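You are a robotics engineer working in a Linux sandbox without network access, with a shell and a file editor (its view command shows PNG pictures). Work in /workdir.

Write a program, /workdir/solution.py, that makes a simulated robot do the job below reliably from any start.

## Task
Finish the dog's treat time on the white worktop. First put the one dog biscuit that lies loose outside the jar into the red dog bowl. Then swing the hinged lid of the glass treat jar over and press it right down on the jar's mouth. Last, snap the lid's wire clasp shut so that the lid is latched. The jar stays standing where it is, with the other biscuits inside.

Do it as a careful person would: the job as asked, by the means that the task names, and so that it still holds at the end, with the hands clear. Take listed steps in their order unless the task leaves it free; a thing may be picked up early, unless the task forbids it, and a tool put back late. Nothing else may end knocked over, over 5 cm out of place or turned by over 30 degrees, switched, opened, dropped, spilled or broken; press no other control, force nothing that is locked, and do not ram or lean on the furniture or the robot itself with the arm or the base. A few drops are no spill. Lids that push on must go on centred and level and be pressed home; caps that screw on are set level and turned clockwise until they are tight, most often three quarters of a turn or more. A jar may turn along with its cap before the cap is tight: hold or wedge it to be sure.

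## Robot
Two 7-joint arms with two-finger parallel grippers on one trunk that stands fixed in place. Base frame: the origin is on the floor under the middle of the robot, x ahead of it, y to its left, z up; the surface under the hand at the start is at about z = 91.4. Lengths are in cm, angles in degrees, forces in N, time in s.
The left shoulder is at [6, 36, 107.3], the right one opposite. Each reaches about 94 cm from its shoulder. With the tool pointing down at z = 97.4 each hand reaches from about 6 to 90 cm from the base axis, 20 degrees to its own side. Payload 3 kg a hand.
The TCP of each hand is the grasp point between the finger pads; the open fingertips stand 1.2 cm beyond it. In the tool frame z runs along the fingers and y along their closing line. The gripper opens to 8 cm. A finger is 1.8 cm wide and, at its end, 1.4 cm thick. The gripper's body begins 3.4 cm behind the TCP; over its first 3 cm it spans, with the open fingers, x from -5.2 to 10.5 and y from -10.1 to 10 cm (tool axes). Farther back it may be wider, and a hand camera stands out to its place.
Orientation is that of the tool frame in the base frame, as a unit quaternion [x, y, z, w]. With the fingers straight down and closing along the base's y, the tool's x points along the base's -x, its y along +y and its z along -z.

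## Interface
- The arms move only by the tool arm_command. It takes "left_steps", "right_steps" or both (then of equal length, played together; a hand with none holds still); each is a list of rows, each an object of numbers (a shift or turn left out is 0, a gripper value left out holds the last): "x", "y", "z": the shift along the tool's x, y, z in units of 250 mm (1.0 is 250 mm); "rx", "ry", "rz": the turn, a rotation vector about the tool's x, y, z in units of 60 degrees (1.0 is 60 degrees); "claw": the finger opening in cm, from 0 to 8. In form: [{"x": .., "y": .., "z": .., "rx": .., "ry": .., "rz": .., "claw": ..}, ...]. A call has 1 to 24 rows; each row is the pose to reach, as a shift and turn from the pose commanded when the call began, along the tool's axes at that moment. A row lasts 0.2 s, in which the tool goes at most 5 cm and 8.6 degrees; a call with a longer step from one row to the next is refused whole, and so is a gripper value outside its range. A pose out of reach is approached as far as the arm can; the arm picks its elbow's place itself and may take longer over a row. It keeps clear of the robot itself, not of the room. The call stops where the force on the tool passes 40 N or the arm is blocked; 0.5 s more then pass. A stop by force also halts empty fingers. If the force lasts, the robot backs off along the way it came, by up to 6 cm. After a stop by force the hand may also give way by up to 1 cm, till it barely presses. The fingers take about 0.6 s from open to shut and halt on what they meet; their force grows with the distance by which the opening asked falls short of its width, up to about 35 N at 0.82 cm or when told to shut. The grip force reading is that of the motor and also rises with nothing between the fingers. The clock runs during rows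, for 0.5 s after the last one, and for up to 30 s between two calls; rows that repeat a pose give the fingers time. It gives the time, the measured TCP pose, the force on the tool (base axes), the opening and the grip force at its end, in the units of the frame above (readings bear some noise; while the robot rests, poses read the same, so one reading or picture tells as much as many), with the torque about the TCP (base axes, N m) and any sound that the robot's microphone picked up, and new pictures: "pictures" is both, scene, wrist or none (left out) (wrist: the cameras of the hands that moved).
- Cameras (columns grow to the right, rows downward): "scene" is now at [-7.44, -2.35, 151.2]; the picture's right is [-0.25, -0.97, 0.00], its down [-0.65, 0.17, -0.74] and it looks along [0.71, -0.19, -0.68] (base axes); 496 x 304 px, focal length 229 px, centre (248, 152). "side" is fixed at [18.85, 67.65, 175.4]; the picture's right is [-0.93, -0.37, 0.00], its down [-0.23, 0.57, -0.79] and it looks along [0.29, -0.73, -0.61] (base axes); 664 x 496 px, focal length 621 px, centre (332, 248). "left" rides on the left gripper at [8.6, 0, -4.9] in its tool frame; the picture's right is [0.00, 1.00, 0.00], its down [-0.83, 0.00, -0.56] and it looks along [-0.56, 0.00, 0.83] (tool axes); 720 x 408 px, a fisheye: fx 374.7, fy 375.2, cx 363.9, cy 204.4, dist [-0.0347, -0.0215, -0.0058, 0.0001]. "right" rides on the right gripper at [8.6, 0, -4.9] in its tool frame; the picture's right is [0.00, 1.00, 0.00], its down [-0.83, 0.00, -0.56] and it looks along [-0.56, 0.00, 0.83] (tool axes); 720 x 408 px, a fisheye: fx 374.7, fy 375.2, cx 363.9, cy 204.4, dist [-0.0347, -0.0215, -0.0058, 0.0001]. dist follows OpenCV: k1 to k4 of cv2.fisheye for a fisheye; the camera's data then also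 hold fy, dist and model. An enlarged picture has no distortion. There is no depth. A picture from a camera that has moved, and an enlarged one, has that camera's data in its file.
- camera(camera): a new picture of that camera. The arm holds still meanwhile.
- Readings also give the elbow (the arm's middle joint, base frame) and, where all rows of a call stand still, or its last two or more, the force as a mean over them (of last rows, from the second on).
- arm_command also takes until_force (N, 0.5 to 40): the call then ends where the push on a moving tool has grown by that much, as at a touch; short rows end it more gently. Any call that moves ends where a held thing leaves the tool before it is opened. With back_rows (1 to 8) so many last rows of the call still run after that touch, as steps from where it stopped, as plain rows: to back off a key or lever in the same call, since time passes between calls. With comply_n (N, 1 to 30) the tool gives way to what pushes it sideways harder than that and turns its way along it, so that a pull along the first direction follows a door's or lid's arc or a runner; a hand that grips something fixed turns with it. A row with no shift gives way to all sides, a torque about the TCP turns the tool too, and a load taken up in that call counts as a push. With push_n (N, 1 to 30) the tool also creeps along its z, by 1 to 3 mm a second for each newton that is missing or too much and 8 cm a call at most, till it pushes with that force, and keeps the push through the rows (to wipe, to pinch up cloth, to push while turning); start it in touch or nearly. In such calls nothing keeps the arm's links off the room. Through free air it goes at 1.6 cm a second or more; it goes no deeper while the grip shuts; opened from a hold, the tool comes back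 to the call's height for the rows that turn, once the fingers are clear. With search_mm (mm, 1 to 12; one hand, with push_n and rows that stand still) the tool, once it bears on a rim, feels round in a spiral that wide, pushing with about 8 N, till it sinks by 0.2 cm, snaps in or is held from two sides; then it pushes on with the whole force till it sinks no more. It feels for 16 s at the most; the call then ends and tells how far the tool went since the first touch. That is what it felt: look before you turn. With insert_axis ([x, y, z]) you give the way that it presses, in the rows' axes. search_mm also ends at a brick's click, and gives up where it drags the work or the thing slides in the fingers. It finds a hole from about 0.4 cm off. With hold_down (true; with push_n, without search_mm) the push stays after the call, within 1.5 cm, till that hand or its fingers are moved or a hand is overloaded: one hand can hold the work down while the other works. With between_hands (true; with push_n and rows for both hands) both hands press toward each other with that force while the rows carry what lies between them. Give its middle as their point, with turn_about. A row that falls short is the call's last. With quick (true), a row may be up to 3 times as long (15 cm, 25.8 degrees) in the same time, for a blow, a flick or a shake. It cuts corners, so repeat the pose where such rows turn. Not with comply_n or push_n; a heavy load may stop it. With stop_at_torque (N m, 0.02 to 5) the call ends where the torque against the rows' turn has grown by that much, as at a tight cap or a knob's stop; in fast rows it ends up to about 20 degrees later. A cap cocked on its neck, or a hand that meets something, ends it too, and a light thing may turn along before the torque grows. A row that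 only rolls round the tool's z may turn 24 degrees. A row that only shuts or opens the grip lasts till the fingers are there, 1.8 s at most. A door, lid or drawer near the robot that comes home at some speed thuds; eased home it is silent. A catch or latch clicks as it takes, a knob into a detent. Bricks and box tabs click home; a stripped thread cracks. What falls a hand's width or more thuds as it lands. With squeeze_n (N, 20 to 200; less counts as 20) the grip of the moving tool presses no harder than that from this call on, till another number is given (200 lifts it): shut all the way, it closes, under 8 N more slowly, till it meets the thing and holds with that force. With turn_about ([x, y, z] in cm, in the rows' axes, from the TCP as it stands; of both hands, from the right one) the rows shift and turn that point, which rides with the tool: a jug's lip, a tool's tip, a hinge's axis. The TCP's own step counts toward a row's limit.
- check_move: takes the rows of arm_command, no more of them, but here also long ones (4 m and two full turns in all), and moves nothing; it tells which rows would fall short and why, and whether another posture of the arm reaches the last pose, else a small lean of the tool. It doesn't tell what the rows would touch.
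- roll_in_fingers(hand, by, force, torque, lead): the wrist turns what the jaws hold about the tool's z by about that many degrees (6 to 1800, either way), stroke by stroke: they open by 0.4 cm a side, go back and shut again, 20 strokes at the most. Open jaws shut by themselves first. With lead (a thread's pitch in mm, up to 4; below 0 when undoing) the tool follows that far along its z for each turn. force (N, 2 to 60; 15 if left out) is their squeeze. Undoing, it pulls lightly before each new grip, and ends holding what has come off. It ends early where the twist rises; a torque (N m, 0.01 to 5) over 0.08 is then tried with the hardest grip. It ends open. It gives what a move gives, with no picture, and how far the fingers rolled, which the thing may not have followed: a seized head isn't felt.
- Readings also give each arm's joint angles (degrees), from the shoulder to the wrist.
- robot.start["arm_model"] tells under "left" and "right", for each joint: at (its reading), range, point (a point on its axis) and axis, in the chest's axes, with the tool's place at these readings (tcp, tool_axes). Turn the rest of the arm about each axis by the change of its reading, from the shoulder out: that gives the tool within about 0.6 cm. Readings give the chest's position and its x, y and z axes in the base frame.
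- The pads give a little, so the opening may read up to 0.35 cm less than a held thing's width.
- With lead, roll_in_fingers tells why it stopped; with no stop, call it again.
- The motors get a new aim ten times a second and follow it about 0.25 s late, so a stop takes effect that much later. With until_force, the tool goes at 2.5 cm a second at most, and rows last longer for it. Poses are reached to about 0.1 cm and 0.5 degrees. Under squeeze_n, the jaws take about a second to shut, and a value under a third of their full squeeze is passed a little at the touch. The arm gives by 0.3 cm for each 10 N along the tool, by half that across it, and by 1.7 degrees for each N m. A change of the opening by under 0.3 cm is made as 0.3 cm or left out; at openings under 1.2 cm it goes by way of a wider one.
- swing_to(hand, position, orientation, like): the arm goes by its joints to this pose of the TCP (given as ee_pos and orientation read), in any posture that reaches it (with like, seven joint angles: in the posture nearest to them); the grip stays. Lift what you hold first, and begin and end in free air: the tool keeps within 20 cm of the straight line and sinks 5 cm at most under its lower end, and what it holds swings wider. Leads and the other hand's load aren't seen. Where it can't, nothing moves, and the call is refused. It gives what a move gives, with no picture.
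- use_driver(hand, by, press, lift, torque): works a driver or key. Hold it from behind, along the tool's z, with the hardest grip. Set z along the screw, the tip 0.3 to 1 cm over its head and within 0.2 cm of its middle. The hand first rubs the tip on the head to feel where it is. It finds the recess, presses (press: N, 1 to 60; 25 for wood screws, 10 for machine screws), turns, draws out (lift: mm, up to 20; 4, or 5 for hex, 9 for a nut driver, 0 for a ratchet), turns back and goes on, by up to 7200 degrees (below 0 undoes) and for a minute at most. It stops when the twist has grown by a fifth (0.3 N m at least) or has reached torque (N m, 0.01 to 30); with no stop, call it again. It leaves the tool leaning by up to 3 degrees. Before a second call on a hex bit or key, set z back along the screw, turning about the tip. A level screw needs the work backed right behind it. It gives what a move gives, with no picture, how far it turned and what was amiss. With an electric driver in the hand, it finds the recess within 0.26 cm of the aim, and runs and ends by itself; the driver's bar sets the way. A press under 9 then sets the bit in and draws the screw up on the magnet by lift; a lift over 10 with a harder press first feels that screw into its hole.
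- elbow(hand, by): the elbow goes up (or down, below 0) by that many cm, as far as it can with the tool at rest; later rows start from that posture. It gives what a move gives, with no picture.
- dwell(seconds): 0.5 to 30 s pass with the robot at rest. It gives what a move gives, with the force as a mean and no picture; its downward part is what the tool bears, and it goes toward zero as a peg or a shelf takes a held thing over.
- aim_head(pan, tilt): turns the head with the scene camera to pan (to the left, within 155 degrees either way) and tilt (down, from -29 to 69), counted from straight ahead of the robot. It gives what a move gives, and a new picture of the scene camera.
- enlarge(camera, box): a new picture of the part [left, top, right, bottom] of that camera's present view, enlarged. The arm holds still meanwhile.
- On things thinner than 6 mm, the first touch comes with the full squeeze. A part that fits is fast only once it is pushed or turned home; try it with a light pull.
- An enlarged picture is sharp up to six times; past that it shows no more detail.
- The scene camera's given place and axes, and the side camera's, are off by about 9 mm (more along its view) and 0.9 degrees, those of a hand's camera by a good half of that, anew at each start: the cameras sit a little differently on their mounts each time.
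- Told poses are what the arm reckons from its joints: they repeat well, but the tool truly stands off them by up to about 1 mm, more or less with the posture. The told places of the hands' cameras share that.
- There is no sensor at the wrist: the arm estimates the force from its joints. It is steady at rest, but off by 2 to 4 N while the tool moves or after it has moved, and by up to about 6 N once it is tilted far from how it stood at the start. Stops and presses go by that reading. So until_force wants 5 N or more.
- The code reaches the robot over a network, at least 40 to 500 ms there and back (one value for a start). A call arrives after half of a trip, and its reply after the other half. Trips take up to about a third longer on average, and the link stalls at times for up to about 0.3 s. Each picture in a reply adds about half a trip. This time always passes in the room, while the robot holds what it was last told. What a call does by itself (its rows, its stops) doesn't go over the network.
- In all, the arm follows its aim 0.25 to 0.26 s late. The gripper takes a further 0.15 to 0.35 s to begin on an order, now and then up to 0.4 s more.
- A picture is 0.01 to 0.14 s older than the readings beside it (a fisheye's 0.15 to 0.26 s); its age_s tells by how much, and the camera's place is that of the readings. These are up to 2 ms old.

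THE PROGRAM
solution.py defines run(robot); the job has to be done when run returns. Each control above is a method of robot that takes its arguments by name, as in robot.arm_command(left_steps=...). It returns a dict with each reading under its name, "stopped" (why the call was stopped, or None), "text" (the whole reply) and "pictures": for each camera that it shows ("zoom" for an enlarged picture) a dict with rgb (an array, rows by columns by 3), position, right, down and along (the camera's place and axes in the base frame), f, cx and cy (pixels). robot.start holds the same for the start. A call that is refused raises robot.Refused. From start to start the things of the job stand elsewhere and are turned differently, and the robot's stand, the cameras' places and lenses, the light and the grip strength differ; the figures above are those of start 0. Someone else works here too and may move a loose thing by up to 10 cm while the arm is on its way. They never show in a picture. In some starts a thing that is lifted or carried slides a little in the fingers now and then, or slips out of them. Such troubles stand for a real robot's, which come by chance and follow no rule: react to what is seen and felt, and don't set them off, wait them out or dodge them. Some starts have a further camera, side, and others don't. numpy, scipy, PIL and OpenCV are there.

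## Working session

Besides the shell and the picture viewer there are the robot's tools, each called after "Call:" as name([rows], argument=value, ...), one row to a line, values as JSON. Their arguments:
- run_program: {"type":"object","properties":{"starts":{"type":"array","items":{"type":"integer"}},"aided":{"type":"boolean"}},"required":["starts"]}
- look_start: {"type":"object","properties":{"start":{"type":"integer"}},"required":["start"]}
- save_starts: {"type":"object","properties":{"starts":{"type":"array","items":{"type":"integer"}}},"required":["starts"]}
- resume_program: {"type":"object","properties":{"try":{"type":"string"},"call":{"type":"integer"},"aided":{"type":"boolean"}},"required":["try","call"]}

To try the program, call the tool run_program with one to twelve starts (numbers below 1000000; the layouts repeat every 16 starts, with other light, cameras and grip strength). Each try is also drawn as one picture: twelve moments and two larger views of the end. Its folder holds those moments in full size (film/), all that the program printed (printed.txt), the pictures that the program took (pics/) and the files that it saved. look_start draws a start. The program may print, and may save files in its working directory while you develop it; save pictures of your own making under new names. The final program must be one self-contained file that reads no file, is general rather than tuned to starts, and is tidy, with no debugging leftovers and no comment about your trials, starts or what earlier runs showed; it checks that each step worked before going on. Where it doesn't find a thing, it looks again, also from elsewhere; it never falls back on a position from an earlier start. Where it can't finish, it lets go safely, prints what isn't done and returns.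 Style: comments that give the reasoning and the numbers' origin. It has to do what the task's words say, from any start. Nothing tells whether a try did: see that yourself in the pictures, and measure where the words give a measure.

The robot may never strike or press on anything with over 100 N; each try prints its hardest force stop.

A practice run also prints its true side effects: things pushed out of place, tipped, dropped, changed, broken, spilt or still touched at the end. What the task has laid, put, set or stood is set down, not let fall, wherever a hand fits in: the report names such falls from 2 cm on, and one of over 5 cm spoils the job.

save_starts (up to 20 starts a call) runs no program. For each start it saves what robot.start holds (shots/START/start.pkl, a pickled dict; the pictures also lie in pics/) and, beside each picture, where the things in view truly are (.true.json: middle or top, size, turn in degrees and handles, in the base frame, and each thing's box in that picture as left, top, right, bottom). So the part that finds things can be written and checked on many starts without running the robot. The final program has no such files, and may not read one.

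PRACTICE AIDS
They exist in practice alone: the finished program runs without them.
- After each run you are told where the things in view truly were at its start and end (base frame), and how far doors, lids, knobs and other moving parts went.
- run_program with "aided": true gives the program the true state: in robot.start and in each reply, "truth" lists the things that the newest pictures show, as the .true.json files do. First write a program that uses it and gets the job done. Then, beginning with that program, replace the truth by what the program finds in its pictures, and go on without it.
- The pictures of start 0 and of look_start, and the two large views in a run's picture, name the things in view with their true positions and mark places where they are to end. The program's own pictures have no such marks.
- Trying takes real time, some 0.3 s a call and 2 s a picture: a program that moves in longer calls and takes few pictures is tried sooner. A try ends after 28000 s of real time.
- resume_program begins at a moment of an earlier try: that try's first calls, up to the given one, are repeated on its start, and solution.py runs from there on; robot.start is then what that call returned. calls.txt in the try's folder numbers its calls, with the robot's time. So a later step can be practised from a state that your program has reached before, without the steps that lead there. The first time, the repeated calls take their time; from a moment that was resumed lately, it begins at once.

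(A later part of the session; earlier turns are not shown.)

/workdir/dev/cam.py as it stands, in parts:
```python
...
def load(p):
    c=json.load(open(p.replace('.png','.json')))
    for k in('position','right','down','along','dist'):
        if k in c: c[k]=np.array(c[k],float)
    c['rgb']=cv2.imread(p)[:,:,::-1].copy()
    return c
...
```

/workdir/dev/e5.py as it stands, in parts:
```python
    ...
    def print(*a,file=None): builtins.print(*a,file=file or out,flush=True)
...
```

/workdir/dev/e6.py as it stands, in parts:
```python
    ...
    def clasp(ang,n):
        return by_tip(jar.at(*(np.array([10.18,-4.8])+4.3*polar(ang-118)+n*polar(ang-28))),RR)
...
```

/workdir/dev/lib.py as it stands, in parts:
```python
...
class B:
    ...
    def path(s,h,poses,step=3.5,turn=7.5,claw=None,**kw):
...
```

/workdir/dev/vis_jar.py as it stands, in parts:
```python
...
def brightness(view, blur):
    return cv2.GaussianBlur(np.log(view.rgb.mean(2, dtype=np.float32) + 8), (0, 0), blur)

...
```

```bash
cd /workdir && cut -c1-200 runs/008_start9/log.txt | sed -n 14,60p; cat runs/009_start9/printed.txt; grep -h thud runs/008*/log.txt | cut -c1-200; grep -h "^touch" runs/008*/log.txt | cut -c1-260;  grep -h "^hold" runs/008*/log.txt | cut -c1-160
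```

```text
out2 l [16.74, 23.15, 28.45] [0.2, 1.0, 0.6] r [45.49, 1.35, 3.54] [-0.1, -2.0, 0.4] None None lid 150.0 clasp 75.0 [72.2, 18.0, 114.9]
L1 l [13.15, 11.82, 4.35] [-1.1, 3.6, 1.3] r [45.52, 1.34, 3.54] [1.3, -1.8, -0.0] None None lid 150.0 clasp 75.0 [72.2, 18.0, 114.9]
L2 l [3.17, 11.59, 13.14] [0.3, 2.4, 1.4] r [45.47, 1.32, 3.52] [-1.5, -0.7, 0.4] None None lid 150.0 clasp 75.0 [72.2, 18.0, 114.9]
Lbeside l [-8.47, 4.11, 8.98] [2.9, 1.7, 2.6] r [45.48, 1.3, 3.5] [1.4, -0.8, 0.5] None None lid 150.0 clasp 75.0 [72.2, 18.0, 114.9]
R1 l [-8.46, 4.14, 9.0] [3.5, 1.1, 2.4] r [13.11, 11.87, 4.19] [-0.2, -0.4, -2.4] None None lid 150.0 clasp 75.0 [72.2, 18.0, 114.9]
R2 l [-8.42, 4.16, 8.96] [2.4, 0.5, 2.0] r [9.74, 9.53, -8.83] [-0.5, -0.9, -2.5] None None lid 150.0 clasp 75.0 [72.2, 18.0, 114.9]
R3 l [-8.41, 4.17, 9.0] [1.5, 0.7, 2.7] r [12.6, 5.28, -4.13] [-0.8, 2.0, -3.3] None None lid 150.0 clasp 75.0 [72.2, 18.0, 114.9]
catch l [-8.4, 4.17, 9.0] [1.1, 1.2, 3.0] r [3.09, 11.54, 0.07] [0.2, 1.9, -2.0] None None lid 150.0 clasp 75.0 [72.2, 18.0, 114.9]
behind l [-8.45, 4.13, 1.96] [2.7, 1.0, 2.6] r [3.09, 11.49, 0.04] [-0.1, 2.8, -1.8] None None lid 150.0 clasp 75.0 [72.2, 18.0, 114.9]
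tipped l [-3.55, 7.98, 2.03] [1.4, 0.3, 4.0] r [3.04, 11.48, 0.05] [-1.2, 3.0, -2.8] None None lid 118.5 clasp 75.0 [72.2, 18.0, 114.9]
('both', 101) l [-0.84, 8.62, 1.93] [1.7, 0.9, 2.9] r [5.95, 10.53, -0.21] [-0.9, 1.9, -2.4] None None lid 91.6 clasp 75.0 [72.2, 18.0, 114.9]
('both', 91) l [0.67, 8.73, 2.05] [1.1, 2.5, 2.6] r [7.98, 9.44, -0.01] [-1.2, 1.0, -2.0] None None lid 82.1 clasp 75.0 [72.2, 18.0, 114.9]
('both', 81) l [2.06, 8.4, 2.01] [0.6, 0.9, 3.0] r [9.69, 8.03, -0.01] [-1.3, 0.5, -3.4] None None lid 73.4 clasp 75.0 [72.2, 18.0, 114.9]
Laway l [0.1, 9.04, 9.0] [1.4, 1.5, 1.5] r [9.72, 8.02, -0.0] [-1.5, 0.8, -3.9] None None lid 73.3 clasp 75.0 [72.2, 18.0, 114.9]
('lower', 50) l [0.06, 9.06, 8.98] [0.3, 1.2, 0.8] r [12.46, 4.06, -0.05] [-0.2, 2.3, -1.5] None None lid 53.5 clasp 75.0 [72.2, 18.0, 114.9]
('lower', 30) l [0.07, 9.06, 8.98] [1.7, 1.0, 1.6] r [13.69, -0.35, -0.13] [-2.0, 0.2, -1.1] None None lid 34.8 clasp 75.0 [72.2, 18.0, 114.9]
('lower', 10) l [0.06, 9.06, 8.97] [3.0, 2.1, 0.7] r [13.31, -5.14, -0.06] [-0.8, 1.7, -2.7] None None lid 15.7 clasp 75.0 [72.2, 18.0, 114.9]
('ease', 6) l [0.06, 9.06, 8.96] [1.7, 0.6, 2.2] r [13.0, -5.98, -0.1] [-1.6, 0.5, -2.9] None None lid 12.5 clasp 75.0 [72.2, 18.0, 114.9]
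('ease', 2) l [0.06, 9.05, 8.96] [1.3, 0.6, 1.7] r [12.63, -6.92, -0.09] [-0.7, 2.1, -3.0] None None lid 9.0 clasp 75.0 [72.2, 18.0, 114.9]
('ease', -2) l [0.06, 9.06, 8.97] [1.6, 0.3, 1.5] r [12.26, -7.73, -0.11] [-1.4, 0.6, -0.9] None None lid 6.0 clasp 75.0 [72.2, 18.0, 114.9]
('ease', -6) l [0.06, 9.06, 8.96] [0.7, 0.2, 1.5] r [11.78, -8.6, -0.08] [-1.4, 1.7, -2.9] None None lid 2.7 clasp 75.0 [72.2, 18.0, 114.9]
('ease', -10) l [0.07, 9.06, 8.98] [1.3, 1.6, 0.5] r [11.26, -9.34, -0.09] [-1.7, 1.3, -1.0] None None lid -0.0 clasp 75.0 [72.2, 18.0, 114.9]
('ease', -14) l [0.05, 9.06, 8.97] [1.2, 1.4, 0.3] r [10.6, -10.17, -0.14] [0.0, 1.0, -2.8] None None lid -0.0 clasp 75.0 [72.2, 18.0, 114.9]
Raway l [0.08, 9.06, 8.97] [0.9, 1.4, 1.3] r [19.02, -4.99, 0.02] [-2.5, -0.2, -2.9] None None lid -0.0 clasp 75.0 [72.2, 18.0, 114.9]
above l [2.21, 2.36, -0.03] [0.7, -0.1, 1.2] r [18.98, -5.0, 0.02] [-0.0, 1.4, -2.5] None None lid -0.0 clasp 75.0 [72.2, 18.0, 114.9]
touch l [2.31, 1.13, 0.03] [0.5, 1.8, -0.4] r [19.0, -4.99, 0.06] [-1.2, 2.0, -2.8] stopped in row 13 (left hand): the force on the tool changed by as much as was asked; the commanded pose now lies on
hold l [2.28, 0.98, 0.03] [0.7, 27.9, 0.4] r [19.05, -4.94, 0.09] [-1.3, 1.8, -2.9] None None lid -0.0 clasp 74.9 [72.2, 18.0, 114.9]
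over l [2.28, 0.97, 0.03] [1.1, 27.9, -0.2] r [14.88, -5.69, 0.07] [-0.8, 1.8, -2.5] None None lid -0.0 clasp 74.9 [72.2, 18.0, 114.9]
near l [2.27, 0.98, 0.03] [0.6, 27.9, 0.3] r [9.8, -9.15, -0.1] [-2.0, 2.9, -1.7] None None lid -0.0 clasp 6.1 [72.2, 18.0, 114.9]
('snap', 0) l [2.27, 0.98, 0.03] [0.4, 28.0, 0.3] r [9.69, -9.15, -0.14] [1.2, 0.7, -2.4] None None lid -0.0 clasp 5.7 [72.2, 18.0, 114.9]
('snap', 1) l [2.27, 0.98, 0.03] [0.4, 27.9, 0.2] r [9.64, -9.16, -0.14] [3.1, -1.1, -3.3] None None lid -0.0 clasp 5.4 [72.2, 18.0, 114.9]
('snap', 2) l [2.27, 0.98, 0.03] [0.3, 27.9, 0.3] r [9.62, -9.19, -0.12] [3.9, -1.5, -3.3] None None lid -0.0 clasp 5.3 [72.2, 18.0, 114.9]
('snap', 3) l [2.27, 0.98, 0.03] [-0.1, 27.8, 0.1] r [9.56, -9.22, -0.22] [7.3, -1.5, -5.5] None None lid -0.0 clasp 5.0 [72.2, 18.0, 114.9]
('snap', 4) l [2.25, 0.98, 0.03] [-0.3, 27.8, 0.1] r [9.52, -9.25, -0.22] [7.8, -2.4, -4.4] None None lid -0.0 clasp 4.8 [72.2, 18.0, 114.9]
('snap', 5) l [2.25, 0.98, 0.03] [-0.6, 27.6, 0.1] r [9.49, -9.21, -0.21] [10.2, -4.0, -3.9] None None lid -0.0 clasp 4.4 [72.2, 18.0, 114.9]
('snap', 6) l [2.23, 0.96, 0.03] [-1.2, 27.4, -0.0] r [9.36, -9.19, -0.24] [13.8, -4.1, -1.6] None None lid -0.0 clasp 4.2 [72.3, 18.1, 114.9]
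('snap', 7) l [2.19, 0.92, 0.05] [-0.4, 27.5, 0.6] r [9.26, -9.16, -0.21] [11.0, -5.7, -1.3] None None lid -0.0 clasp 4.3 [72.4, 18.2, 114.9]
('snap', 8) l [2.16, 0.9, 0.05] [-1.0, 26.8, 1.1] r [9.17, -9.15, -0.19] [11.9, -6.1, -2.8] None None lid -0.0 clasp 4.2 [72.4, 18.3, 114.9]
('snap', 9) l [2.13, 0.9, 0.07] [-2.1, 26.8, 1.5] r [9.07, -9.04, -0.14] [13.1, -4.4, -3.1] None None lid -0.0 clasp 4.2 [72.5, 18.4, 114.9]
('snap', 10) l [2.13, 0.89, 0.08] [-2.9, 26.3, 1.1] r [9.04, -9.08, -0.18] [13.3, -4.7, -3.3] None None lid -0.0 clasp 4.1 [72.5, 18.4, 114.9]
('snap', 11) l [1.98, 0.88, 0.08] [-5.1, 25.6, -0.5] r [8.89, -9.02, -0.19] [13.8, -4.7, -2.4] None None lid -0.0 clasp 4.1 [72.6, 18.5, 114.9]
('snap', 12) l [1.98, 0.87, 0.08] [-4.4, 27.7, 0.2] r [8.73, -8.98, -0.18] [12.0, -6.7, -3.4] None None lid -0.0 clasp 1.6 [72.6, 18.5, 114.9]
('snap', 13) l [1.98, 0.87, 0.08] [-4.2, 27.8, 0.4] r [8.6, -9.03, -0.17] [13.4, -7.5, -2.6] None click lid -0.0 clasp -0.0 [72.7, 18.5, 114.9]
off l [1.98, 0.87, 0.09] [-3.7, 27.9, 0.5] r [9.03, -8.81, 0.0] [-0.6, 1.3, -3.5] None None lid -0.0 clasp 0.0 [72.6, 18.5, 114.9]
clear l [2.0, 0.86, 0.1] [-3.3, 28.3, 0.6] r [17.97, -6.02, -0.06] [-0.5, 0.9, -0.9] None None lid -0.0 clasp 0.0 [72.6, 18.5, 114.9]
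lift l [2.21, 2.24, 0.02] [-0.6, -0.2, 0.6] r [18.0, -6.14, -0.12] [0.1, -0.3, -2.4] None None lid -0.0 clasp 0.0 [72.6, 18.5, 114.9]
end l [8.05, 8.01, 11.97] [0.4, 0.7, -0.3] r [17.99, -6.17, -0.14] [-3.1, 1.1, -0.7] None None lid -0.0 clasp 0.0 [72.6, 18.5, 114.9]
above l 1.82 2.36 [1.0, -1.0, 2.0] r 18.96 -5.01 [-1.1, 1.0, -3.6] 3.0 False None 75.0 [72.2, 18.0]
touch l 1.9 0.49 [1.1, 0.7, -0.1] r 18.96 -5.0 [-1.0, 1.5, -3.6] 3.0 True None 75.0 [72.2, 18.0]
hold l 1.93 0.43 [1.1, 25.4, -1.9] r 19.01 -4.97 [-0.7, 1.6, -3.5] 3.0 False None 74.9 [72.2, 18.0]
near l 1.96 0.42 [2.3, 25.4, 0.9] r 9.82 -9.11 [0.2, 0.4, -3.8] 3.02 False None 6.1 [72.2, 18.0]
0 l 1.97 0.41 [0.7, 25.4, 1.7] r 9.75 -9.14 [-0.1, 1.3, -3.5] 3.0 False None 5.9 [72.2, 18.0]
1 l 1.97 0.41 [0.6, 25.4, 1.7] r 9.66 -9.17 [1.8, -0.6, -3.4] 3.0 False None 5.6 [72.2, 18.0]
2 l 2.0 0.4 [-1.0, 24.1, 0.0] r 9.65 -9.14 [3.1, -0.7, -3.9] 3.02 False None 5.4 [72.2, 18.0]
3 l 2.0 0.4 [-2.0, 23.9, 1.6] r 9.57 -9.22 [6.7, -2.9, -1.9] 3.05 False None 5.0 [72.2, 18.0]
4 l 2.02 0.39 [-2.8, 24.6, 0.8] r 9.54 -9.28 [8.3, -3.5, -2.3] 3.08 False None 4.6 [72.2, 18.0]
5 l 2.03 0.39 [-4.2, 24.1, 1.6] r 9.48 -9.2 [12.6, -4.5, -3.0] 3.08 False None 4.2 [72.2, 18.0]
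6 l 2.05 0.38 [-6.4, 23.8, -1.4] r 9.45 -9.23 [13.6, -5.6, -2.9] 3.1 False None 4.0 [72.2, 18.0]
7 l 2.06 0.37 [-9.2, 24.3, -2.2] r 9.31 -9.17 [13.0, -6.1, -2.6] 3.15 False None 1.4 [72.2, 18.0]
8 l 2.07 0.37 [-9.4, 24.1, -2.1] r 9.24 -9.21 [12.7, -6.2, -2.8] 3.15 False click 0.6 [72.2, 18.0]
off l 2.03 0.34 [5.7, 25.3, 4.1] r 9.72 -9.16 [-1.0, -0.1, -3.1] 3.2 False None 0.0 [72.2, 18.0]
off l 2.03 0.34 [5.4, 25.4, 3.9] r 10.72 -9.45 [-1.2, 0.6, -2.8] 3.2 False None 0.0 [72.2, 18.0]
clear l 2.03 0.34 [4.5, 25.7, 4.0] r 17.98 -5.99 [-0.1, 0.7, -3.8] 3.2 False None 0.0 [72.2, 18.0]
lift l 1.91 2.97 [-1.1, 0.1, -0.1] r 17.9 -6.06 [-1.8, 1.9, -3.5] 3.0 False None 0.0 [72.2, 18.0]
('ease', -10) l [0.04, 9.0, 8.95] [-0.7, -1.1, -1.7] r [11.28, -9.45, -0.11] [4.5, -2.4, -0.1] None thud lid -0.0 clasp 74.9 [72.2, 8.0, 114.9]
('ease', -10) l [0.07, 8.98, 8.95] [3.3, -1.4, -0.3] r [11.22, -9.36, -0.1] [-1.0, 1.2, 2.5] None thud lid -0.0 clasp 75.0 [77.2, 8.0, 114.9]
touch l [2.28, 1.12, -0.01] [-0.5, 0.3, -0.5] r [19.02, -5.04, -0.1] [3.5, -1.2, -0.4] stopped in row 14 (left hand): the force on the tool changed by as much as was asked; the commanded pose now lies on the row's line, as far along as the tool got None lid -0
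touch l [2.31, 1.09, 0.08] [-2.5, 2.6, -3.4] r [18.98, -5.02, 0.0] [0.8, -2.5, -1.1] stopped in row 14 (left hand): the force on the tool changed by as much as was asked; the commanded pose now lies on the row's line, as far along as the tool got None lid -0.0
touch l [2.44, 1.46, 0.71] [1.9, -1.1, 0.6] r [19.02, -4.95, -0.05] [-0.2, 1.6, 1.2] None None lid -0.0 clasp 75.0 [77.2, 8.0, 114.9]
touch l [2.4, 1.12, 0.12] [-1.0, 3.3, 0.4] r [19.0, -5.05, -0.06] [0.0, 1.2, 4.2] stopped in row 13 (left hand): the force on the tool changed by as much as was asked; the commanded pose now lies on the row's line, as far along as the tool got None lid -0.0 cl
touch l [2.31, 1.13, 0.03] [0.5, 1.8, -0.4] r [19.0, -4.99, 0.06] [-1.2, 2.0, -2.8] stopped in row 13 (left hand): the force on the tool changed by as much as was asked; the commanded pose now lies on the row's line, as far along as the tool got None lid -0.0 
hold l [2.28, 1.01, -0.02] [-0.5, 29.2, -2.6] r [19.08, -5.0, -0.07] [3.5, -1.1, -0.3] None None lid -0.0 clasp 74.8 [72.2, 8.0, 114.9]
hold l [2.28, 0.95, 0.09] [-2.1, 28.7, -4.6] r [19.04, -4.98, 0.02] [0.8, -2.5, -1.1] None None lid -0.0 clasp 74.9 [77.2, 18.0, 114.9]
hold l [2.46, 0.88, 0.62] [-0.2, 27.4, -4.7] r [19.08, -4.94, -0.04] [-0.8, 2.2, 1.4] None None lid -0.0 clasp 74.9 [77.2, 8.0, 114.9]
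hold l [2.42, 0.95, 0.1] [-3.0, 28.1, -5.0] r [19.04, -5.03, -0.04] [0.1, 1.0, 4.3] None None lid -0.0 clasp 74.8 [77.2, 13.0, 114.9]
hold l [2.28, 0.98, 0.03] [0.7, 27.9, 0.4] r [19.05, -4.94, 0.09] [-1.3, 1.8, -2.9] None None lid -0.0 clasp 74.9 [72.2, 18.0, 114.9]
```

```bash
cd /workdir && grep -E '"(above|touch|hold|Laway|near)"' runs/008_start6/joints.txt runs/008_start7/joints.txt runs/008_start1/joints.txt| cut -c1-170; grep -E "^(above|touch|hold)" runs/008_start6/log.txt | cut -c1-120; python3 - <<'E'
import pickle
s=pickle.load(open('/workdir/shots/6/start.pkl','rb'))
m=s['arm_model']['left']
print(m.keys() if isinstance(m,dict) else type(m))
print(m)
E
grep -n "" runs/008_start6/calls.txt | sed -n 64,72p | cut -c1-400
```

```text
runs/008_start6/joints.txt:Q ["Laway", [51.4, -0.6, -34.9, 111.2, 63.9, 28.2, -77.3], [3.3, 11.4, 24.2, 100.9, 93.6, 34.6, -109.2], 0.0, 0.0]
runs/008_start6/joints.txt:Q ["above", [31.3, 50.9, -30.7, 27.0, 26.3, 101.4, -28.2], [2.5, 2.8, 23.1, 123.2, 108.4, 29.5, -124.6], 0.0, 0.0]
runs/008_start6/joints.txt:Q ["touch", [28.2, 51.9, -20.2, 25.0, 17.4, 101.7, -26.2], [2.5, 2.8, 23.1, 123.2, 108.4, 29.6, -124.6], 0.0, 0.0]
runs/008_start6/joints.txt:Q ["hold", [24.8, 60.5, -19.5, 9.4, 18.8, 106.5, -24.4], [2.5, 2.8, 23.1, 123.2, 108.4, 29.6, -124.6], 0.0, 0.0]
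runs/008_start6/joints.txt:Q ["near", [24.8, 60.5, -19.5, 9.4, 18.8, 106.6, -24.4], [7.9, 21.6, 23.7, 104.6, 108.7, 21.2, -128.3], 0.0, 0.0]
runs/008_start7/joints.txt:Q ["Laway", [59.5, -3.9, -47.4, 113.2, 62.8, 30.9, -80.2], [-6.8, 19.0, 43.8, 95.4, 87.1, 24.0, -107.8], 0.0, 0.0]
runs/008_start7/joints.txt:Q ["above", [33.0, 50.7, -43.1, 30.7, 33.6, 103.8, -33.8], [-10.7, 9.0, 43.5, 117.3, 111.9, 20.8, -128.6], 0.0, 0.0]
runs/008_start7/joints.txt:Q ["touch", [36.5, 48.6, -44.1, 38.1, 32.3, 100.3, -35.6], [-10.7, 8.9, 43.5, 117.4, 111.9, 20.8, -128.6], 0.0, 0.0]
runs/008_start7/joints.txt:Q ["hold", [39.6, 46.0, -45.0, 44.4, 31.1, 96.4, -36.8], [-10.7, 8.9, 43.5, 117.4, 111.9, 20.8, -128.6], 0.0, 0.0]
runs/008_start7/joints.txt:Q ["near", [39.4, 46.1, -44.9, 44.1, 31.1, 96.6, -36.7], [0.5, 29.9, 39.8, 96.9, 108.4, 10.8, -133.7], 0.0, 0.0]
runs/008_start1/joints.txt:Q ["Laway", [88.7, -23.8, -63.6, 125.3, 22.3, 11.5, -49.5], [26.7, 2.8, 0.7, 110.4, 100.6, 36.5, -112.2], 0.0, 0.0]
runs/008_start1/joints.txt:Q ["above", [52.0, 42.1, -53.0, 52.7, 32.5, 97.3, -33.8], [31.3, -4.5, -3.3, 131.3, 114.3, 28.4, -128.5], 0.0, 0.0]
runs/008_start1/joints.txt:Q ["touch", [53.6, 41.3, -52.9, 56.5, 31.8, 94.6, -34.3], [31.3, -4.5, -3.3, 131.3, 114.3, 28.4, -128.4], 0.0, 0.0]
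runs/008_start1/joints.txt:Q ["hold", [54.9, 40.1, -53.1, 59.3, 31.3, 92.2, -34.6], [31.3, -4.5, -3.3, 131.3, 114.2, 28.4, -128.4], 0.0, 0.0]
runs/008_start1/joints.txt:Q ["near", [54.9, 40.1, -53.0, 59.2, 31.2, 92.2, -34.6], [32.4, 12.9, -1.8, 114.7, 118.0, 26.8, -130.5], 0.0, 0.0]
above l [2.31, 2.69, 0.83] [2.6, -1.8, 0.4] r [19.0, -4.97, -0.06] [-1.0, 1.5, 3.2] None None lid -0.0 clasp 75.0 [77.2,
touch l [2.44, 1.46, 0.71] [1.9, -1.1, 0.6] r [19.02, -4.95, -0.05] [-0.2, 1.6, 1.2] None None lid -0.0 clasp 75.0 [77.2
hold l [2.46, 0.88, 0.62] [-0.2, 27.4, -4.7] r [19.08, -4.94, -0.04] [-0.8, 2.2, 1.4] None None lid -0.0 clasp 74.9 [77.
dict_keys(['at', 'range', 'point', 'axis', 'slides', 'tcp', 'tool_axes'])
{'at': [20.94, -18.18, 6.9, 79.4, 2.46, 118.61, 28.64], 'range': [[-164.0, 164.0], [-99.0, 99.0], [-164.0, 164.0], [6.0, 174.0], [-164.0, 164.0], [-33.0, 179.0], [-209.0, 119.0]], 'point': [[6.0, 36.0, 0.0], [6.0, 36.0, 0.0], [-3.21, 39.52, 30.02], [3.71, 35.82, 32.58], [29.64, 21.23, 58.21], [29.64, 21.23, 58.21], [37.37, 17.0, 47.51]], 'axis': [[0.0, 0.0, -1.0], [0.3574, 0.934, 0.0], [0.2914, -0.1115, -0.9501], [0.4614, 0.8864, 0.0375], [-0.7701, 0.4211, -0.4791], [0.4799, 0.8773, -0.0002], [-0.0003, 0.0004, 1.0]], 'slides': [False, False, False, False, False, False, False], 'tcp': [37.37, 17.0, 37.51], 'tool_axes': [[-1.0, 0.0006, -0.0003], [0.0006, 1.0, -0.0004], [0.0003, -0.0004, -1.0]]}
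64:64 94.2 s arm_command
65:65 95.0 s arm_command
66:66 95.8 s arm_command
67:67 96.7 s arm_command
68:68 97.5 s arm_command
69:69 98.3 s arm_command
70:70 99.2 s arm_command
71:71 100.0 s arm_command
72:72 101.6 s arm_command
```

```bash
cd /workdir && python3 - <<'E'
import pickle
s=pickle.load(open('/workdir/shots/6/start.pkl','rb')); print(s['arm_model']['right']['range'], s['arm_model']['right']['at'], s['arm_model']['right']['axis'][-1])
E
cat > dev/final.py <<'E'
"""The dog's treat time: loose biscuit into the red bowl, jar lid over and down, clasp shut.

Lengths are in cm, angles in degrees and forces in N, all in the robot's base frame. The
constants give the sizes and colours of things; where things stand is read from pictures.
"""
import copy
from collections import namedtuple

import cv2
import numpy as np
from scipy import ndimage
from scipy.optimize import least_squares
from scipy.spatial.transform import Rotation

UP = np.array([0.0, 0.0, 1.0])

# From the robot's description (hand figures in tool axes).
WORKTOP = 91.4
FINGERTIP = 1.2
HAND_CAMERA = np.array([8.6, 0.0, -4.9])
# Seen from above, the hand is a 20 cm bar with the camera standing out at one side.
HAND_OUTLINE = [[x, y, 0] for x in (-3.2, 3.2) for y in (-10, -5, 0, 5, 10)] + [[10.5, 0, 0]]
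# N per cm by which a hand is sent into something rigid: arm and finger drive in series.
STIFFNESS = 20.0

# Measured sizes of the biscuit and the bowl.
BISCUIT_LENGTH, BISCUIT_WIDTH, BISCUIT_HEIGHT = 4.1, 3.1, 1.3
BOWL_RINGS = ((0.9, 8.9), (5.3, 7.8))  # height and radius of its red foot and of its rim
BOWL_FLOOR = 1.0
GRIP_HEIGHT = FINGERTIP + 0.35  # of the TCP: the fingertips stay just off the worktop
CARRY_HEIGHT = 10.0             # clears the bowl's rim, and the camera sees most of the bowl

# Measured sizes of the jar. Its mouth slants down from the hinge towards the clasp.
JAR_RADIUS = 8.6
HINGE_HEIGHT = 23.5
MOUTH_SLANT = 28.0
LID_OPEN = 151.0                          # where the lid rests when swung back
GASKET_ALONG, GASKET_ABOVE = 5.45, -0.09  # middle of the dark disc under the lid, from the hinge
GASKET_RADIUS, GASKET_THICKNESS = 4.95, 0.3
LID_RIDGE = (1.9, 0.4)                    # where fingers astride the shut lid's top edge stop
CLASP_PIVOT = np.array([10.18, -4.8])     # with the lid shut; both as (front, up) from the hinge
CLASP_OPEN = 75

Biscuit = namedtuple("Biscuit", "centre yaw in_bowl")
Sighting = namedtuple("Sighting", "view chosen pixels normals")


class GiveUp(Exception):
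    """A step cannot be finished; the text says why."""


# ------------------------------------------------------------------------------ geometry

def polar(angle):
    return np.array([np.cos(np.radians(angle)), np.sin(np.radians(angle))])


def orient(heading, pitch):
    """Tool pointing along `heading` and `pitch` below level, closing sideways, camera below."""
    level, down = polar(pitch)
    z = np.r_[level * polar(heading), -down]
    y = np.r_[polar(heading + 90), 0.0]
    return Rotation.from_matrix(np.column_stack([np.cross(y, z), y, z]))


def above(place, height, rotation):
    return np.r_[place, WORKTOP + height], rotation


def by_tip(point, rotation, edge=0.0):
    """The pose with the fingertips at `point`; `edge` picks a spot across their width."""
    return point - rotation.apply([edge, 0, FINGERTIP]), rotation


def by_camera(point, rotation, distance):
    """The pose that shows `point` near the picture's middle, 5 degrees towards the fingers."""
    return point - rotation.apply(HAND_CAMERA + distance * np.array([-0.49, 0, 0.87])), rotation


class Jar:
    """The jar's frame: origin at the hinge, `heading` from the clasp's side to the hinge."""

    def __init__(self, hinge, heading, lid=LID_OPEN):
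        self.hinge, self.heading, self.lid = np.array(hinge, float), heading, lid
        self.front = np.r_[-polar(heading), 0.0]
        self.left = np.r_[polar(heading + 90), 0.0]
        self.gasket = self.on_lid(lid, GASKET_ALONG, GASKET_ABOVE)

    def at(self, front, up, left=0.0):
        return self.hinge + front * self.front + up * UP + left * self.left

    def on_lid(self, angle, along, over, left=0.0):
        """A point riding on the lid opened by `angle`: `along` it and `over` its underside."""
        slope = angle - MOUTH_SLANT
        return self.at(*(along * polar(slope) + over * polar(slope + 90)), left)

    def tool(self, turn, pitch):
        return orient(self.heading + turn, pitch)


class View:
    """A picture with its camera's model."""

    def __init__(self, picture, camera):
        self.camera = camera
        self.rgb = np.asarray(picture["rgb"])
        self.position = np.array(picture["position"], float)
        self.axes = np.array([picture["right"], picture["down"], picture["along"]], float)
        self.focal = np.array([picture["f"], picture.get("fy", picture["f"])], float)
        self.centre = np.array([picture["cx"], picture["cy"]], float)
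        self.dist = picture["dist"] if picture.get("model") == "fisheye" else None

    def _bend(self, angle):
        return 1 + sum(k * angle ** (2 * i + 2) for i, k in enumerate(self.dist))

    def project(self, points):
        q = (np.asarray(points, float) - self.position) @ self.axes.T
        if self.dist is None:
            return self.centre + self.focal * q[..., :2] / np.maximum(q[..., 2:], 1e-3)
        radius = np.maximum(np.linalg.norm(q[..., :2], axis=-1, keepdims=True), 1e-9)
        # The lens polynomial folds back beyond the picture's corners, at about 1.35 rad.
        angle = np.minimum(np.arctan2(radius, q[..., 2:]), 1.35)
        return self.centre + self.focal * q[..., :2] / radius * angle * self._bend(angle)

    def rays(self, pixels):
        q = (np.asarray(pixels, float) - self.centre) / self.focal
        radius = np.maximum(np.linalg.norm(q, axis=-1, keepdims=True), 1e-9)
        angle = np.arctan(radius)
        if self.dist is not None:
            for _ in range(8):
                angle = radius / self._bend(np.minimum(angle, 1.35))
        return np.concatenate([q / radius * np.sin(angle), np.cos(angle)], -1) @ self.axes

    def on_level(self, pixels, height):
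        """x and y at which the pixels' rays pass `height` over the worktop."""
        rays = self.rays(pixels)
        length = (WORKTOP + height - self.position[2]) / np.minimum(rays[..., 2:], -1e-3)
        return (self.position + rays * length)[..., :2]

    def scale(self, point):
        """Pixels per cm at `point`."""
        return np.linalg.norm(self.project(point + self.axes[0]) - self.project(point))

    def inside(self, pixels, margin=0):
        size = np.array(self.rgb.shape[1::-1])
        return np.all((pixels >= margin) & (pixels <= size - 1 - margin), axis=-1)

    def remounted(self, shift, turn):
        """The same picture, from a camera that sits a little off on its mount."""
        view = copy.copy(self)
        view.position = self.position + shift @ self.axes
        view.axes = Rotation.from_rotvec(turn, degrees=True).as_matrix() @ self.axes
        return view


# ---------------------------------------------------------------- finding things by colour

def colour_masks(view):
    """Masks of baked, red and neutral pixels, and the brightness.

    Log ratios of the channels don't change with the light. The room is mostly grey, so their
    median is the camera's cast. Less that, biscuits have red/green 0.23 and green/blue 0.34,
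    and the bowl 0.95 and 0.1; the limits lie about half way to grey.
    """
    log = np.log(cv2.GaussianBlur(view.rgb.astype(np.float32), (0, 0), 0.8) + 4)
    tint, bright = -np.diff(log, axis=2), np.exp(log.mean(2))
    grey = (bright > 45) & (bright < 240) & (np.abs(tint).max(2) < 0.3)
    if grey.any():
        tint -= np.median(tint[grey], axis=0)
    reddish, yellowish = tint[..., 0], tint[..., 1]
    baked = (reddish > 0.08) & (reddish < 0.5) & (yellowish > 0.16) & (bright > 28)
    red = (reddish > 0.5) & (np.abs(yellowish) < 0.35) & (bright > 15)
    return baked, red, np.hypot(reddish, yellowish) < 0.13, bright


def outlines(mask, gap=3):
    """Outer outlines of a mask's patches, without specks and with gaps of `gap` px closed."""
    mask = cv2.morphologyEx(mask.astype(np.uint8), cv2.MORPH_OPEN, np.ones((3, 3)))
    mask = cv2.morphologyEx(mask, cv2.MORPH_CLOSE, np.ones((gap, gap)))
    found = cv2.findContours(mask, cv2.RETR_EXTERNAL, cv2.CHAIN_APPROX_NONE)[0]
    return [outline[:, 0].astype(np.float32) for outline in found if len(outline) >= 12]


def footprint(view, outline):
    """Centre, yaw, length and width of a biscuit, from how far its outline reaches all round."""
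    angles = np.arange(0, 360, 10)
    ways = polar(angles).T
    points, ray = view.on_level(outline, BISCUIT_HEIGHT / 2), view.rays(outline.mean(0))
    # A slanting view adds the side wall (0.4 cm each way, as its edges are rounded), and an
    # outline runs half a pixel inside its patch.
    reach = (points @ ways.T).max(0) - 0.4 * np.abs(ways @ ray[:2] / ray[2])
    reach += 0.5 / view.scale(np.r_[points.mean(0), WORKTOP])
    widths = reach + np.roll(reach, len(ways) // 2)
    cosine, sine = polar(2 * angles) @ widths
    yaw = np.degrees(np.arctan2(sine, cosine)) / 2
    length, width = np.interp([yaw, yaw + 90], angles, widths, period=360)
    return 2 * reach @ ways / len(ways), yaw, length, width


def find_biscuit(view, jar):
    """The loose biscuit: a compact baked patch of its size, on the worktop or in the bowl."""
    baked, red, neutral, bright = colour_masks(view)
    best, least = None, 2.4  # cm of misfit; a mount's error alone makes up to 1.5 from close by
    for outline in outlines(baked):
        middle = outline.mean(0)
        if view.rays(middle)[2] > -0.3:  # too flat a look to be at the worktop within reach
            continue
        # The other biscuits fill the jar's lower half: skip whatever is seen through that.
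        sight = [view.on_level(middle, height) for height in (0, 4, 8, 12)]
        if np.linalg.norm(sight - jar.hinge[:2], axis=1).min() < JAR_RADIUS:
            continue
        centre, yaw, length, width = footprint(view, outline)

        def ring(image, size):
            spots = middle + size * (outline - middle)
            return ndimage.map_coordinates(image, spots.T[::-1], order=0, mode="nearest")

        # Glints on brass or leather have the same hue, but a dark or brown surround.
        white = ring(neutral, 1.8) & (ring(bright, 1.8) > 0.7 * np.median(ring(bright, 0.5)))
        in_red = ring(red, 1.5)
        dents = 1 - cv2.contourArea(outline) / max(cv2.contourArea(cv2.convexHull(outline)), 1)
        misfit = (abs(length - BISCUIT_LENGTH) + abs(width - BISCUIT_WIDTH)
                  + 2 * np.mean(~(white | in_red)) + 5 * dents)
        if misfit < least:
            best, least = Biscuit(centre, yaw, in_red.mean() > 0.75), misfit
    return best


def find_bowl(view):
    """The bowl's centre, from a fit of its foot and rim to a red outline, hidden in part or not."""
    for outline in sorted(outlines(colour_masks(view)[1]), key=cv2.contourArea, reverse=True)[:2]:
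        rough = view.on_level(outline, 3)
        outline = outline[view.inside(outline, 3)]
        if len(outline) < 30:
            continue
        rings = [(view.on_level(outline, height), radius) for height, radius in BOWL_RINGS]

        def gaps(centre):
            return np.min([np.linalg.norm(p - centre, axis=1) - radius for p, radius in rings], 0)

        fit = least_squares(gaps, (rough.min(0) + rough.max(0)) / 2, loss="cauchy", f_scale=0.4)
        # A short arc fits anywhere: the outline must agree over nearly half of the way round.
        x, y = (view.on_level(outline[np.abs(fit.fun) < 1.0], 3) - fit.x).T
        if len(set(np.degrees(np.arctan2(y, x)) // 10)) >= 16:
            return fit.x
    return None


# ------------------------------------------------------------- finding the jar by its gasket
# Glass and bare metal hardly show, but the open lid bares a dark disc of known size, whose
# outline gives the hinge's place and direction.

def gasket_outline(jar, eye):
    """72 points on the gasket's edge as seen from `eye`."""
    cosine, sine = polar(np.arange(0, 360, 5))
    along, over = (jar.on_lid(jar.lid, *unit) - jar.hinge for unit in ((1, 0), (0, 1)))
    outward = np.outer(cosine, along) + np.outer(sine, jar.left)
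    wall_shows = outward @ (eye - jar.gasket) > GASKET_RADIUS
    return jar.gasket + GASKET_RADIUS * outward + GASKET_THICKNESS * np.outer(wall_shows, over)


def pixel_outline(view, jar):
    """The gasket's edge in the picture, and its outward normals there."""
    pixels = view.project(gasket_outline(jar, view.position))
    tangents = np.roll(pixels, 2, axis=0) - np.roll(pixels, -2, axis=0)
    normals = tangents[:, ::-1] * [1, -1] / (np.linalg.norm(tangents, axis=1, keepdims=True) + 1e-9)
    return pixels, normals * np.sign(np.sum(normals * (pixels - pixels.mean(0))))


def log_brightness(view, blur):
    return cv2.GaussianBlur(np.log(view.rgb.mean(2, dtype=np.float32) + 8), (0, 0), blur)


def match_gasket(view, guess, reach, turns=(0,), depths=(0,)):
    """Score and jar of the best match within `reach` of `guess`, turned and moved in depth.

    The score is the share of the edge at which the picture brightens outwards: near 1 for a
    gasket in plain view, about 0.5 for the best that tiles or clutter offer.
    """
    if not view.inside(view.project(guess.gasket)):
        return 0.0, guess
    scale = view.scale(guess.gasket)
    half, blur = int(reach * scale) + 1, max(0.8, 0.1 * scale)
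    log = log_brightness(view, blur)
    # Scaled so that a step of 10 % in brightness counts about 0.7 and a strong one 1.
    gx, gy = (np.pad(cv2.Sobel(log, cv2.CV_32F, *order), half) for order in ((1, 0), (0, 1)))
    strength = np.hypot(np.hypot(gx, gy), 0.32 / blur)
    gx, gy = gx / strength, gy / strength
    sight = (guess.gasket - view.position) / np.linalg.norm(guess.gasket - view.position)
    top, best, shift = 0.0, guess, np.zeros(2)
    for turn in turns:
        turned = Jar(guess.hinge, guess.heading + turn, guess.lid)
        if (turned.on_lid(guess.lid, 0, 1) - turned.hinge) @ sight < 0.25:
            continue  # seen from behind or edge on
        for depth in depths:
            hinge = guess.hinge + guess.gasket - turned.gasket + depth * sight
            jar = Jar(hinge, turned.heading, guess.lid)
            pixels, normals = pixel_outline(view, jar)
            seen = view.inside(pixels)
            score = np.zeros((2 * half + 1, 2 * half + 1), np.float32)
            for (x, y), (nx, ny) in zip(np.rint(pixels[seen]).astype(int), normals[seen].tolist()):
                window = np.s_[y:y + 2 * half + 1, x:x + 2 * half + 1]
                score += gx[window] * nx + gy[window] * ny
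            _, peak, _, place = cv2.minMaxLoc(score / len(pixels))
            if peak > top:
                top, best, shift = peak, jar, np.array(place) - half
    distance = np.linalg.norm(best.gasket - view.position)
    gasket = view.position + distance * view.rays(view.project(best.gasket) + shift)
    return top, Jar(best.hinge + gasket - best.gasket, best.heading, best.lid)


def find_jar(view):
    """The jar to within a few cm: a heap of biscuits with the gasket standing over it."""
    for outline in outlines(colour_masks(view)[0], gap=5):
        centre, radius = cv2.minEnclosingCircle(view.on_level(outline, 4).astype(np.float32))
        if 0.5 < radius / JAR_RADIUS < 1.7:
            guess = Jar([*centre, WORKTOP + HINGE_HEIGHT], 0)
            score, jar = match_gasket(view, guess, 9, np.arange(-90, 91, 7.5), range(-9, 10, 3))
            if score > 0.85:
                return Jar([*jar.hinge[:2], guess.hinge[2]], jar.heading)
    return None


def trace_gasket(view, jar):
    """The gasket's edge to a fraction of a pixel, sought within 3 mm of where `jar` puts it."""
    pixels, normals = pixel_outline(view, jar)
    steps = np.linspace(-0.3, 0.3, 41) * view.scale(jar.gasket)
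    lines = pixels[:, None] + normals[:, None] * steps[:, None]
    levels = ndimage.map_coordinates(log_brightness(view, 1.0), lines.T[::-1], mode="nearest").T
    rise = np.gradient(levels, steps, axis=1)
    peak = rise.argmax(1)
    # 2.5 % per pixel is clear of the grain; a peak at a line's end is some other edge.
    chosen = (rise.max(1) > 0.025) & (peak > 0) & (peak < len(steps) - 1) & view.inside(pixels, 8)
    return Sighting(view, chosen, (pixels + normals * steps[peak, None])[chosen], normals[chosen])


def fit_jar(guess, sightings):
    """The jar that explains all sightings, and the worst share of edge points that it misses.

    The hand cameras sit some millimetres and half a degree off on their mounts, more than the
    lid allows. Those errors stay the same from view to view, so they are fitted as well, with
    the described tolerances as priors, beside 0.8 mm a view for the arm's own reckoning.
    """
    mount_spread = np.tile([0.3, 0.3, 0.7, 0.3, 0.3, 0.3], 2)

    def jar_of(x):
        return Jar([x[0], x[1], WORKTOP + HINGE_HEIGHT], x[2])

    def pixel_errors(x):
        jar, mounts = jar_of(x), {"left": x[3:9], "right": x[9:15]}
        for (view, chosen, pixels, normals), slack in zip(sightings, x[15:].reshape(-1, 3)):
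            view = view.remounted(mounts[view.camera][:3] + slack, mounts[view.camera][3:])
            model = view.project(gasket_outline(jar, view.position)[chosen])
            yield np.sum((model - pixels) * normals, axis=1)

    def residuals(x, noise):
        errors = np.concatenate(list(pixel_errors(x))) / noise
        softened = np.sign(errors) * np.sqrt(np.log1p(errors ** 2))  # stray edges count little
        return np.r_[softened, x[3:15] / mount_spread, x[15:] / 0.08]

    x = np.r_[guess.hinge[:2], guess.heading, np.zeros(12 + 3 * len(sightings))]
    for noise in (3.0, 0.7):  # px: first wide enough to draw in every view, then as traced
        x = least_squares(residuals, x, args=(noise,), max_nfev=30).x
    return jar_of(x), max(np.mean(np.abs(errors) > 2) for errors in pixel_errors(x))


# ------------------------------------------------------------------------------- the robot

class Arms:
    """Moves the hands through poses, each a (position, Rotation), and keeps the last readings."""

    def __init__(self, robot):
        self.robot, self.state, self.clicks = robot, robot.start, 0

    def pose(self, hand):
        return (np.array(self.state[hand + "_ee_pos"]),
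                Rotation.from_quat(self.state[hand + "_orientation"]))

    def force(self, hand):
        return np.array(self.state[hand + "_contact_force"])

    def look(self, camera):
        return View(self.robot.camera(camera=camera)["pictures"][camera], camera)

    def send(self, rows, **options):
        """One call with rows for each hand; tells whether it ran to its end."""
        steps = {hand + "_steps": rows[hand] for hand in rows}
        self.state = self.robot.arm_command(**steps, **options)
        self.clicks += "click" in str(self.state.get("heard"))
        return not self.state["stopped"]

    def row(self, hand, position, rotation, claw=None):
        """A pose as arm_command takes it: from the hand's, in units of 25 cm and 60 degrees."""
        start, back = self.pose(hand)[0], self.pose(hand)[1].inv()
        values = np.r_[back.apply(position - start) / 25,
                       (back * rotation).as_rotvec(degrees=True) / 60]
        row = dict(zip(("x", "y", "z", "rx", "ry", "rz"), values.tolist()))
        return row if claw is None else {**row, "claw": claw}

    def follow(self, paths, step=3.5, claw=None, **options):
        """Plays the hands' paths together, in rows of at most `step` cm and 7 degrees."""
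        dense = {hand: [self.pose(hand)] for hand in paths}
        for goals in zip(*paths.values()):
            legs = [(position - poses[-1][0], (poses[-1][1].inv() * rotation).as_rotvec())
                    for poses, (position, rotation) in zip(dense.values(), goals)]
            count = 1 + int(max(max(np.linalg.norm(shift) / step,
                                    np.degrees(np.linalg.norm(turn)) / 7) for shift, turn in legs))
            for poses, (shift, turn) in zip(dense.values(), legs):
                position, rotation = poses[-1]
                poses += [(position + share * shift, rotation * Rotation.from_rotvec(share * turn))
                          for share in np.arange(1, count + 1) / count]
        for first in range(1, max(map(len, dense.values())), 24):
            rows = {hand: [self.row(hand, *pose, claw) for pose in dense[hand][first:first + 24]]
                    for hand in paths}
            if not self.send(rows, **options):
                return False
        return True

    def try_move(self, hand, *poses, **options):
        """Tells whether the hand got through `poses` unstopped, and to within 1 cm of the last."""
        return (self.follow({hand: poses}, **options)
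                and np.linalg.norm(self.pose(hand)[0] - poses[-1][0]) < 1.0)

    def move(self, hand, *poses, **options):
        if not self.try_move(hand, *poses, **options):
            raise GiveUp(f"the {hand} hand did not get where it had to ({self.state['stopped']})")

    def nudge(self, shifts, count=1):
        """Shifts the hands from where they were last sent, so that a push is kept or built on."""
        rows = {}
        for hand, shift in shifts.items():
            position, rotation = self.pose(hand)
            rows[hand] = [self.row(hand, position + share * shift, rotation)
                          for share in np.arange(1, count + 1) / count]
        return self.send(rows)

    def rise(self, hand, height, **options):
        position, rotation = self.pose(hand)
        height = max(height, position[2] - WORKTOP)
        return self.try_move(hand, above(position[:2], height, rotation), **options)


def lookouts(arms):
    """Views of the worktop: as the cameras stand, then from other angles and places."""
    yield arms.look("scene")
    yield arms.look("right")
    arms.rise("right", 16)
    for y, pitch, pan in ((-30, 90, 0), (-5, 90, -30), (-10, 65, 25)):
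        arms.try_move("right", above((32, y), 32, orient(0, pitch)))
        yield arms.look("right")
        yield View(arms.robot.aim_head(pan=pan, tilt=40)["pictures"]["scene"], "scene")


def search(arms, finder, name):
    for view in lookouts(arms):
        found = finder(view)
        if found is not None:
            return found
    raise GiveUp(f"{name} is nowhere to be seen")


# ------------------------------------------------------------------ step 1: biscuit into bowl

def choose_grip(biscuit, obstacles):
    """Rotation and opening for a grip from above, across the biscuit's width if there is room.

    The hand's body comes down to 5 cm over the worktop, lower than the bowl's rim, so it is
    turned to pass bowl and jar by 2.5 cm. The right wrist manages headings from -45 to 160.
    """
    def cost(quarter):
        heading = biscuit.yaw + 90 * quarter
        hand = biscuit.centre + orient(heading, 90).apply(HAND_OUTLINE)[:, :2]
        room = min(np.linalg.norm(hand - centre, axis=1).min() - r for centre, r in obstacles)
        return max(0, 2.5 - room) + quarter % 2 + abs(heading) / 360

    quarter = min((q for q in range(-1, 3) if -45 <= biscuit.yaw + 90 * q <= 160), key=cost)
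    width = BISCUIT_LENGTH if quarter % 2 else BISCUIT_WIDTH
    # 1.5 cm a side covers the camera's error.
    return orient(biscuit.yaw + 90 * quarter, 90), width + 3.0


def holds_biscuit(arms):
    return BISCUIT_HEIGHT - 0.5 < arms.state["right_width"] < BISCUIT_LENGTH + 0.6


def pick_biscuit(arms, biscuit, jar, bowl):
    """Tells whether the biscuit was gripped. It may be moved, so each stage down looks anew."""
    obstacles = ((bowl, BOWL_RINGS[1][1]), (jar.hinge[:2], JAR_RADIUS))
    # Down first and then across, so that the wrist passes under the other hand.
    if arms.pose("right")[0][2] > WORKTOP + 25:
        arms.move("right", above((35, -20), 22, orient(0, 90)))
    for height in (16, 8, 8, 8):
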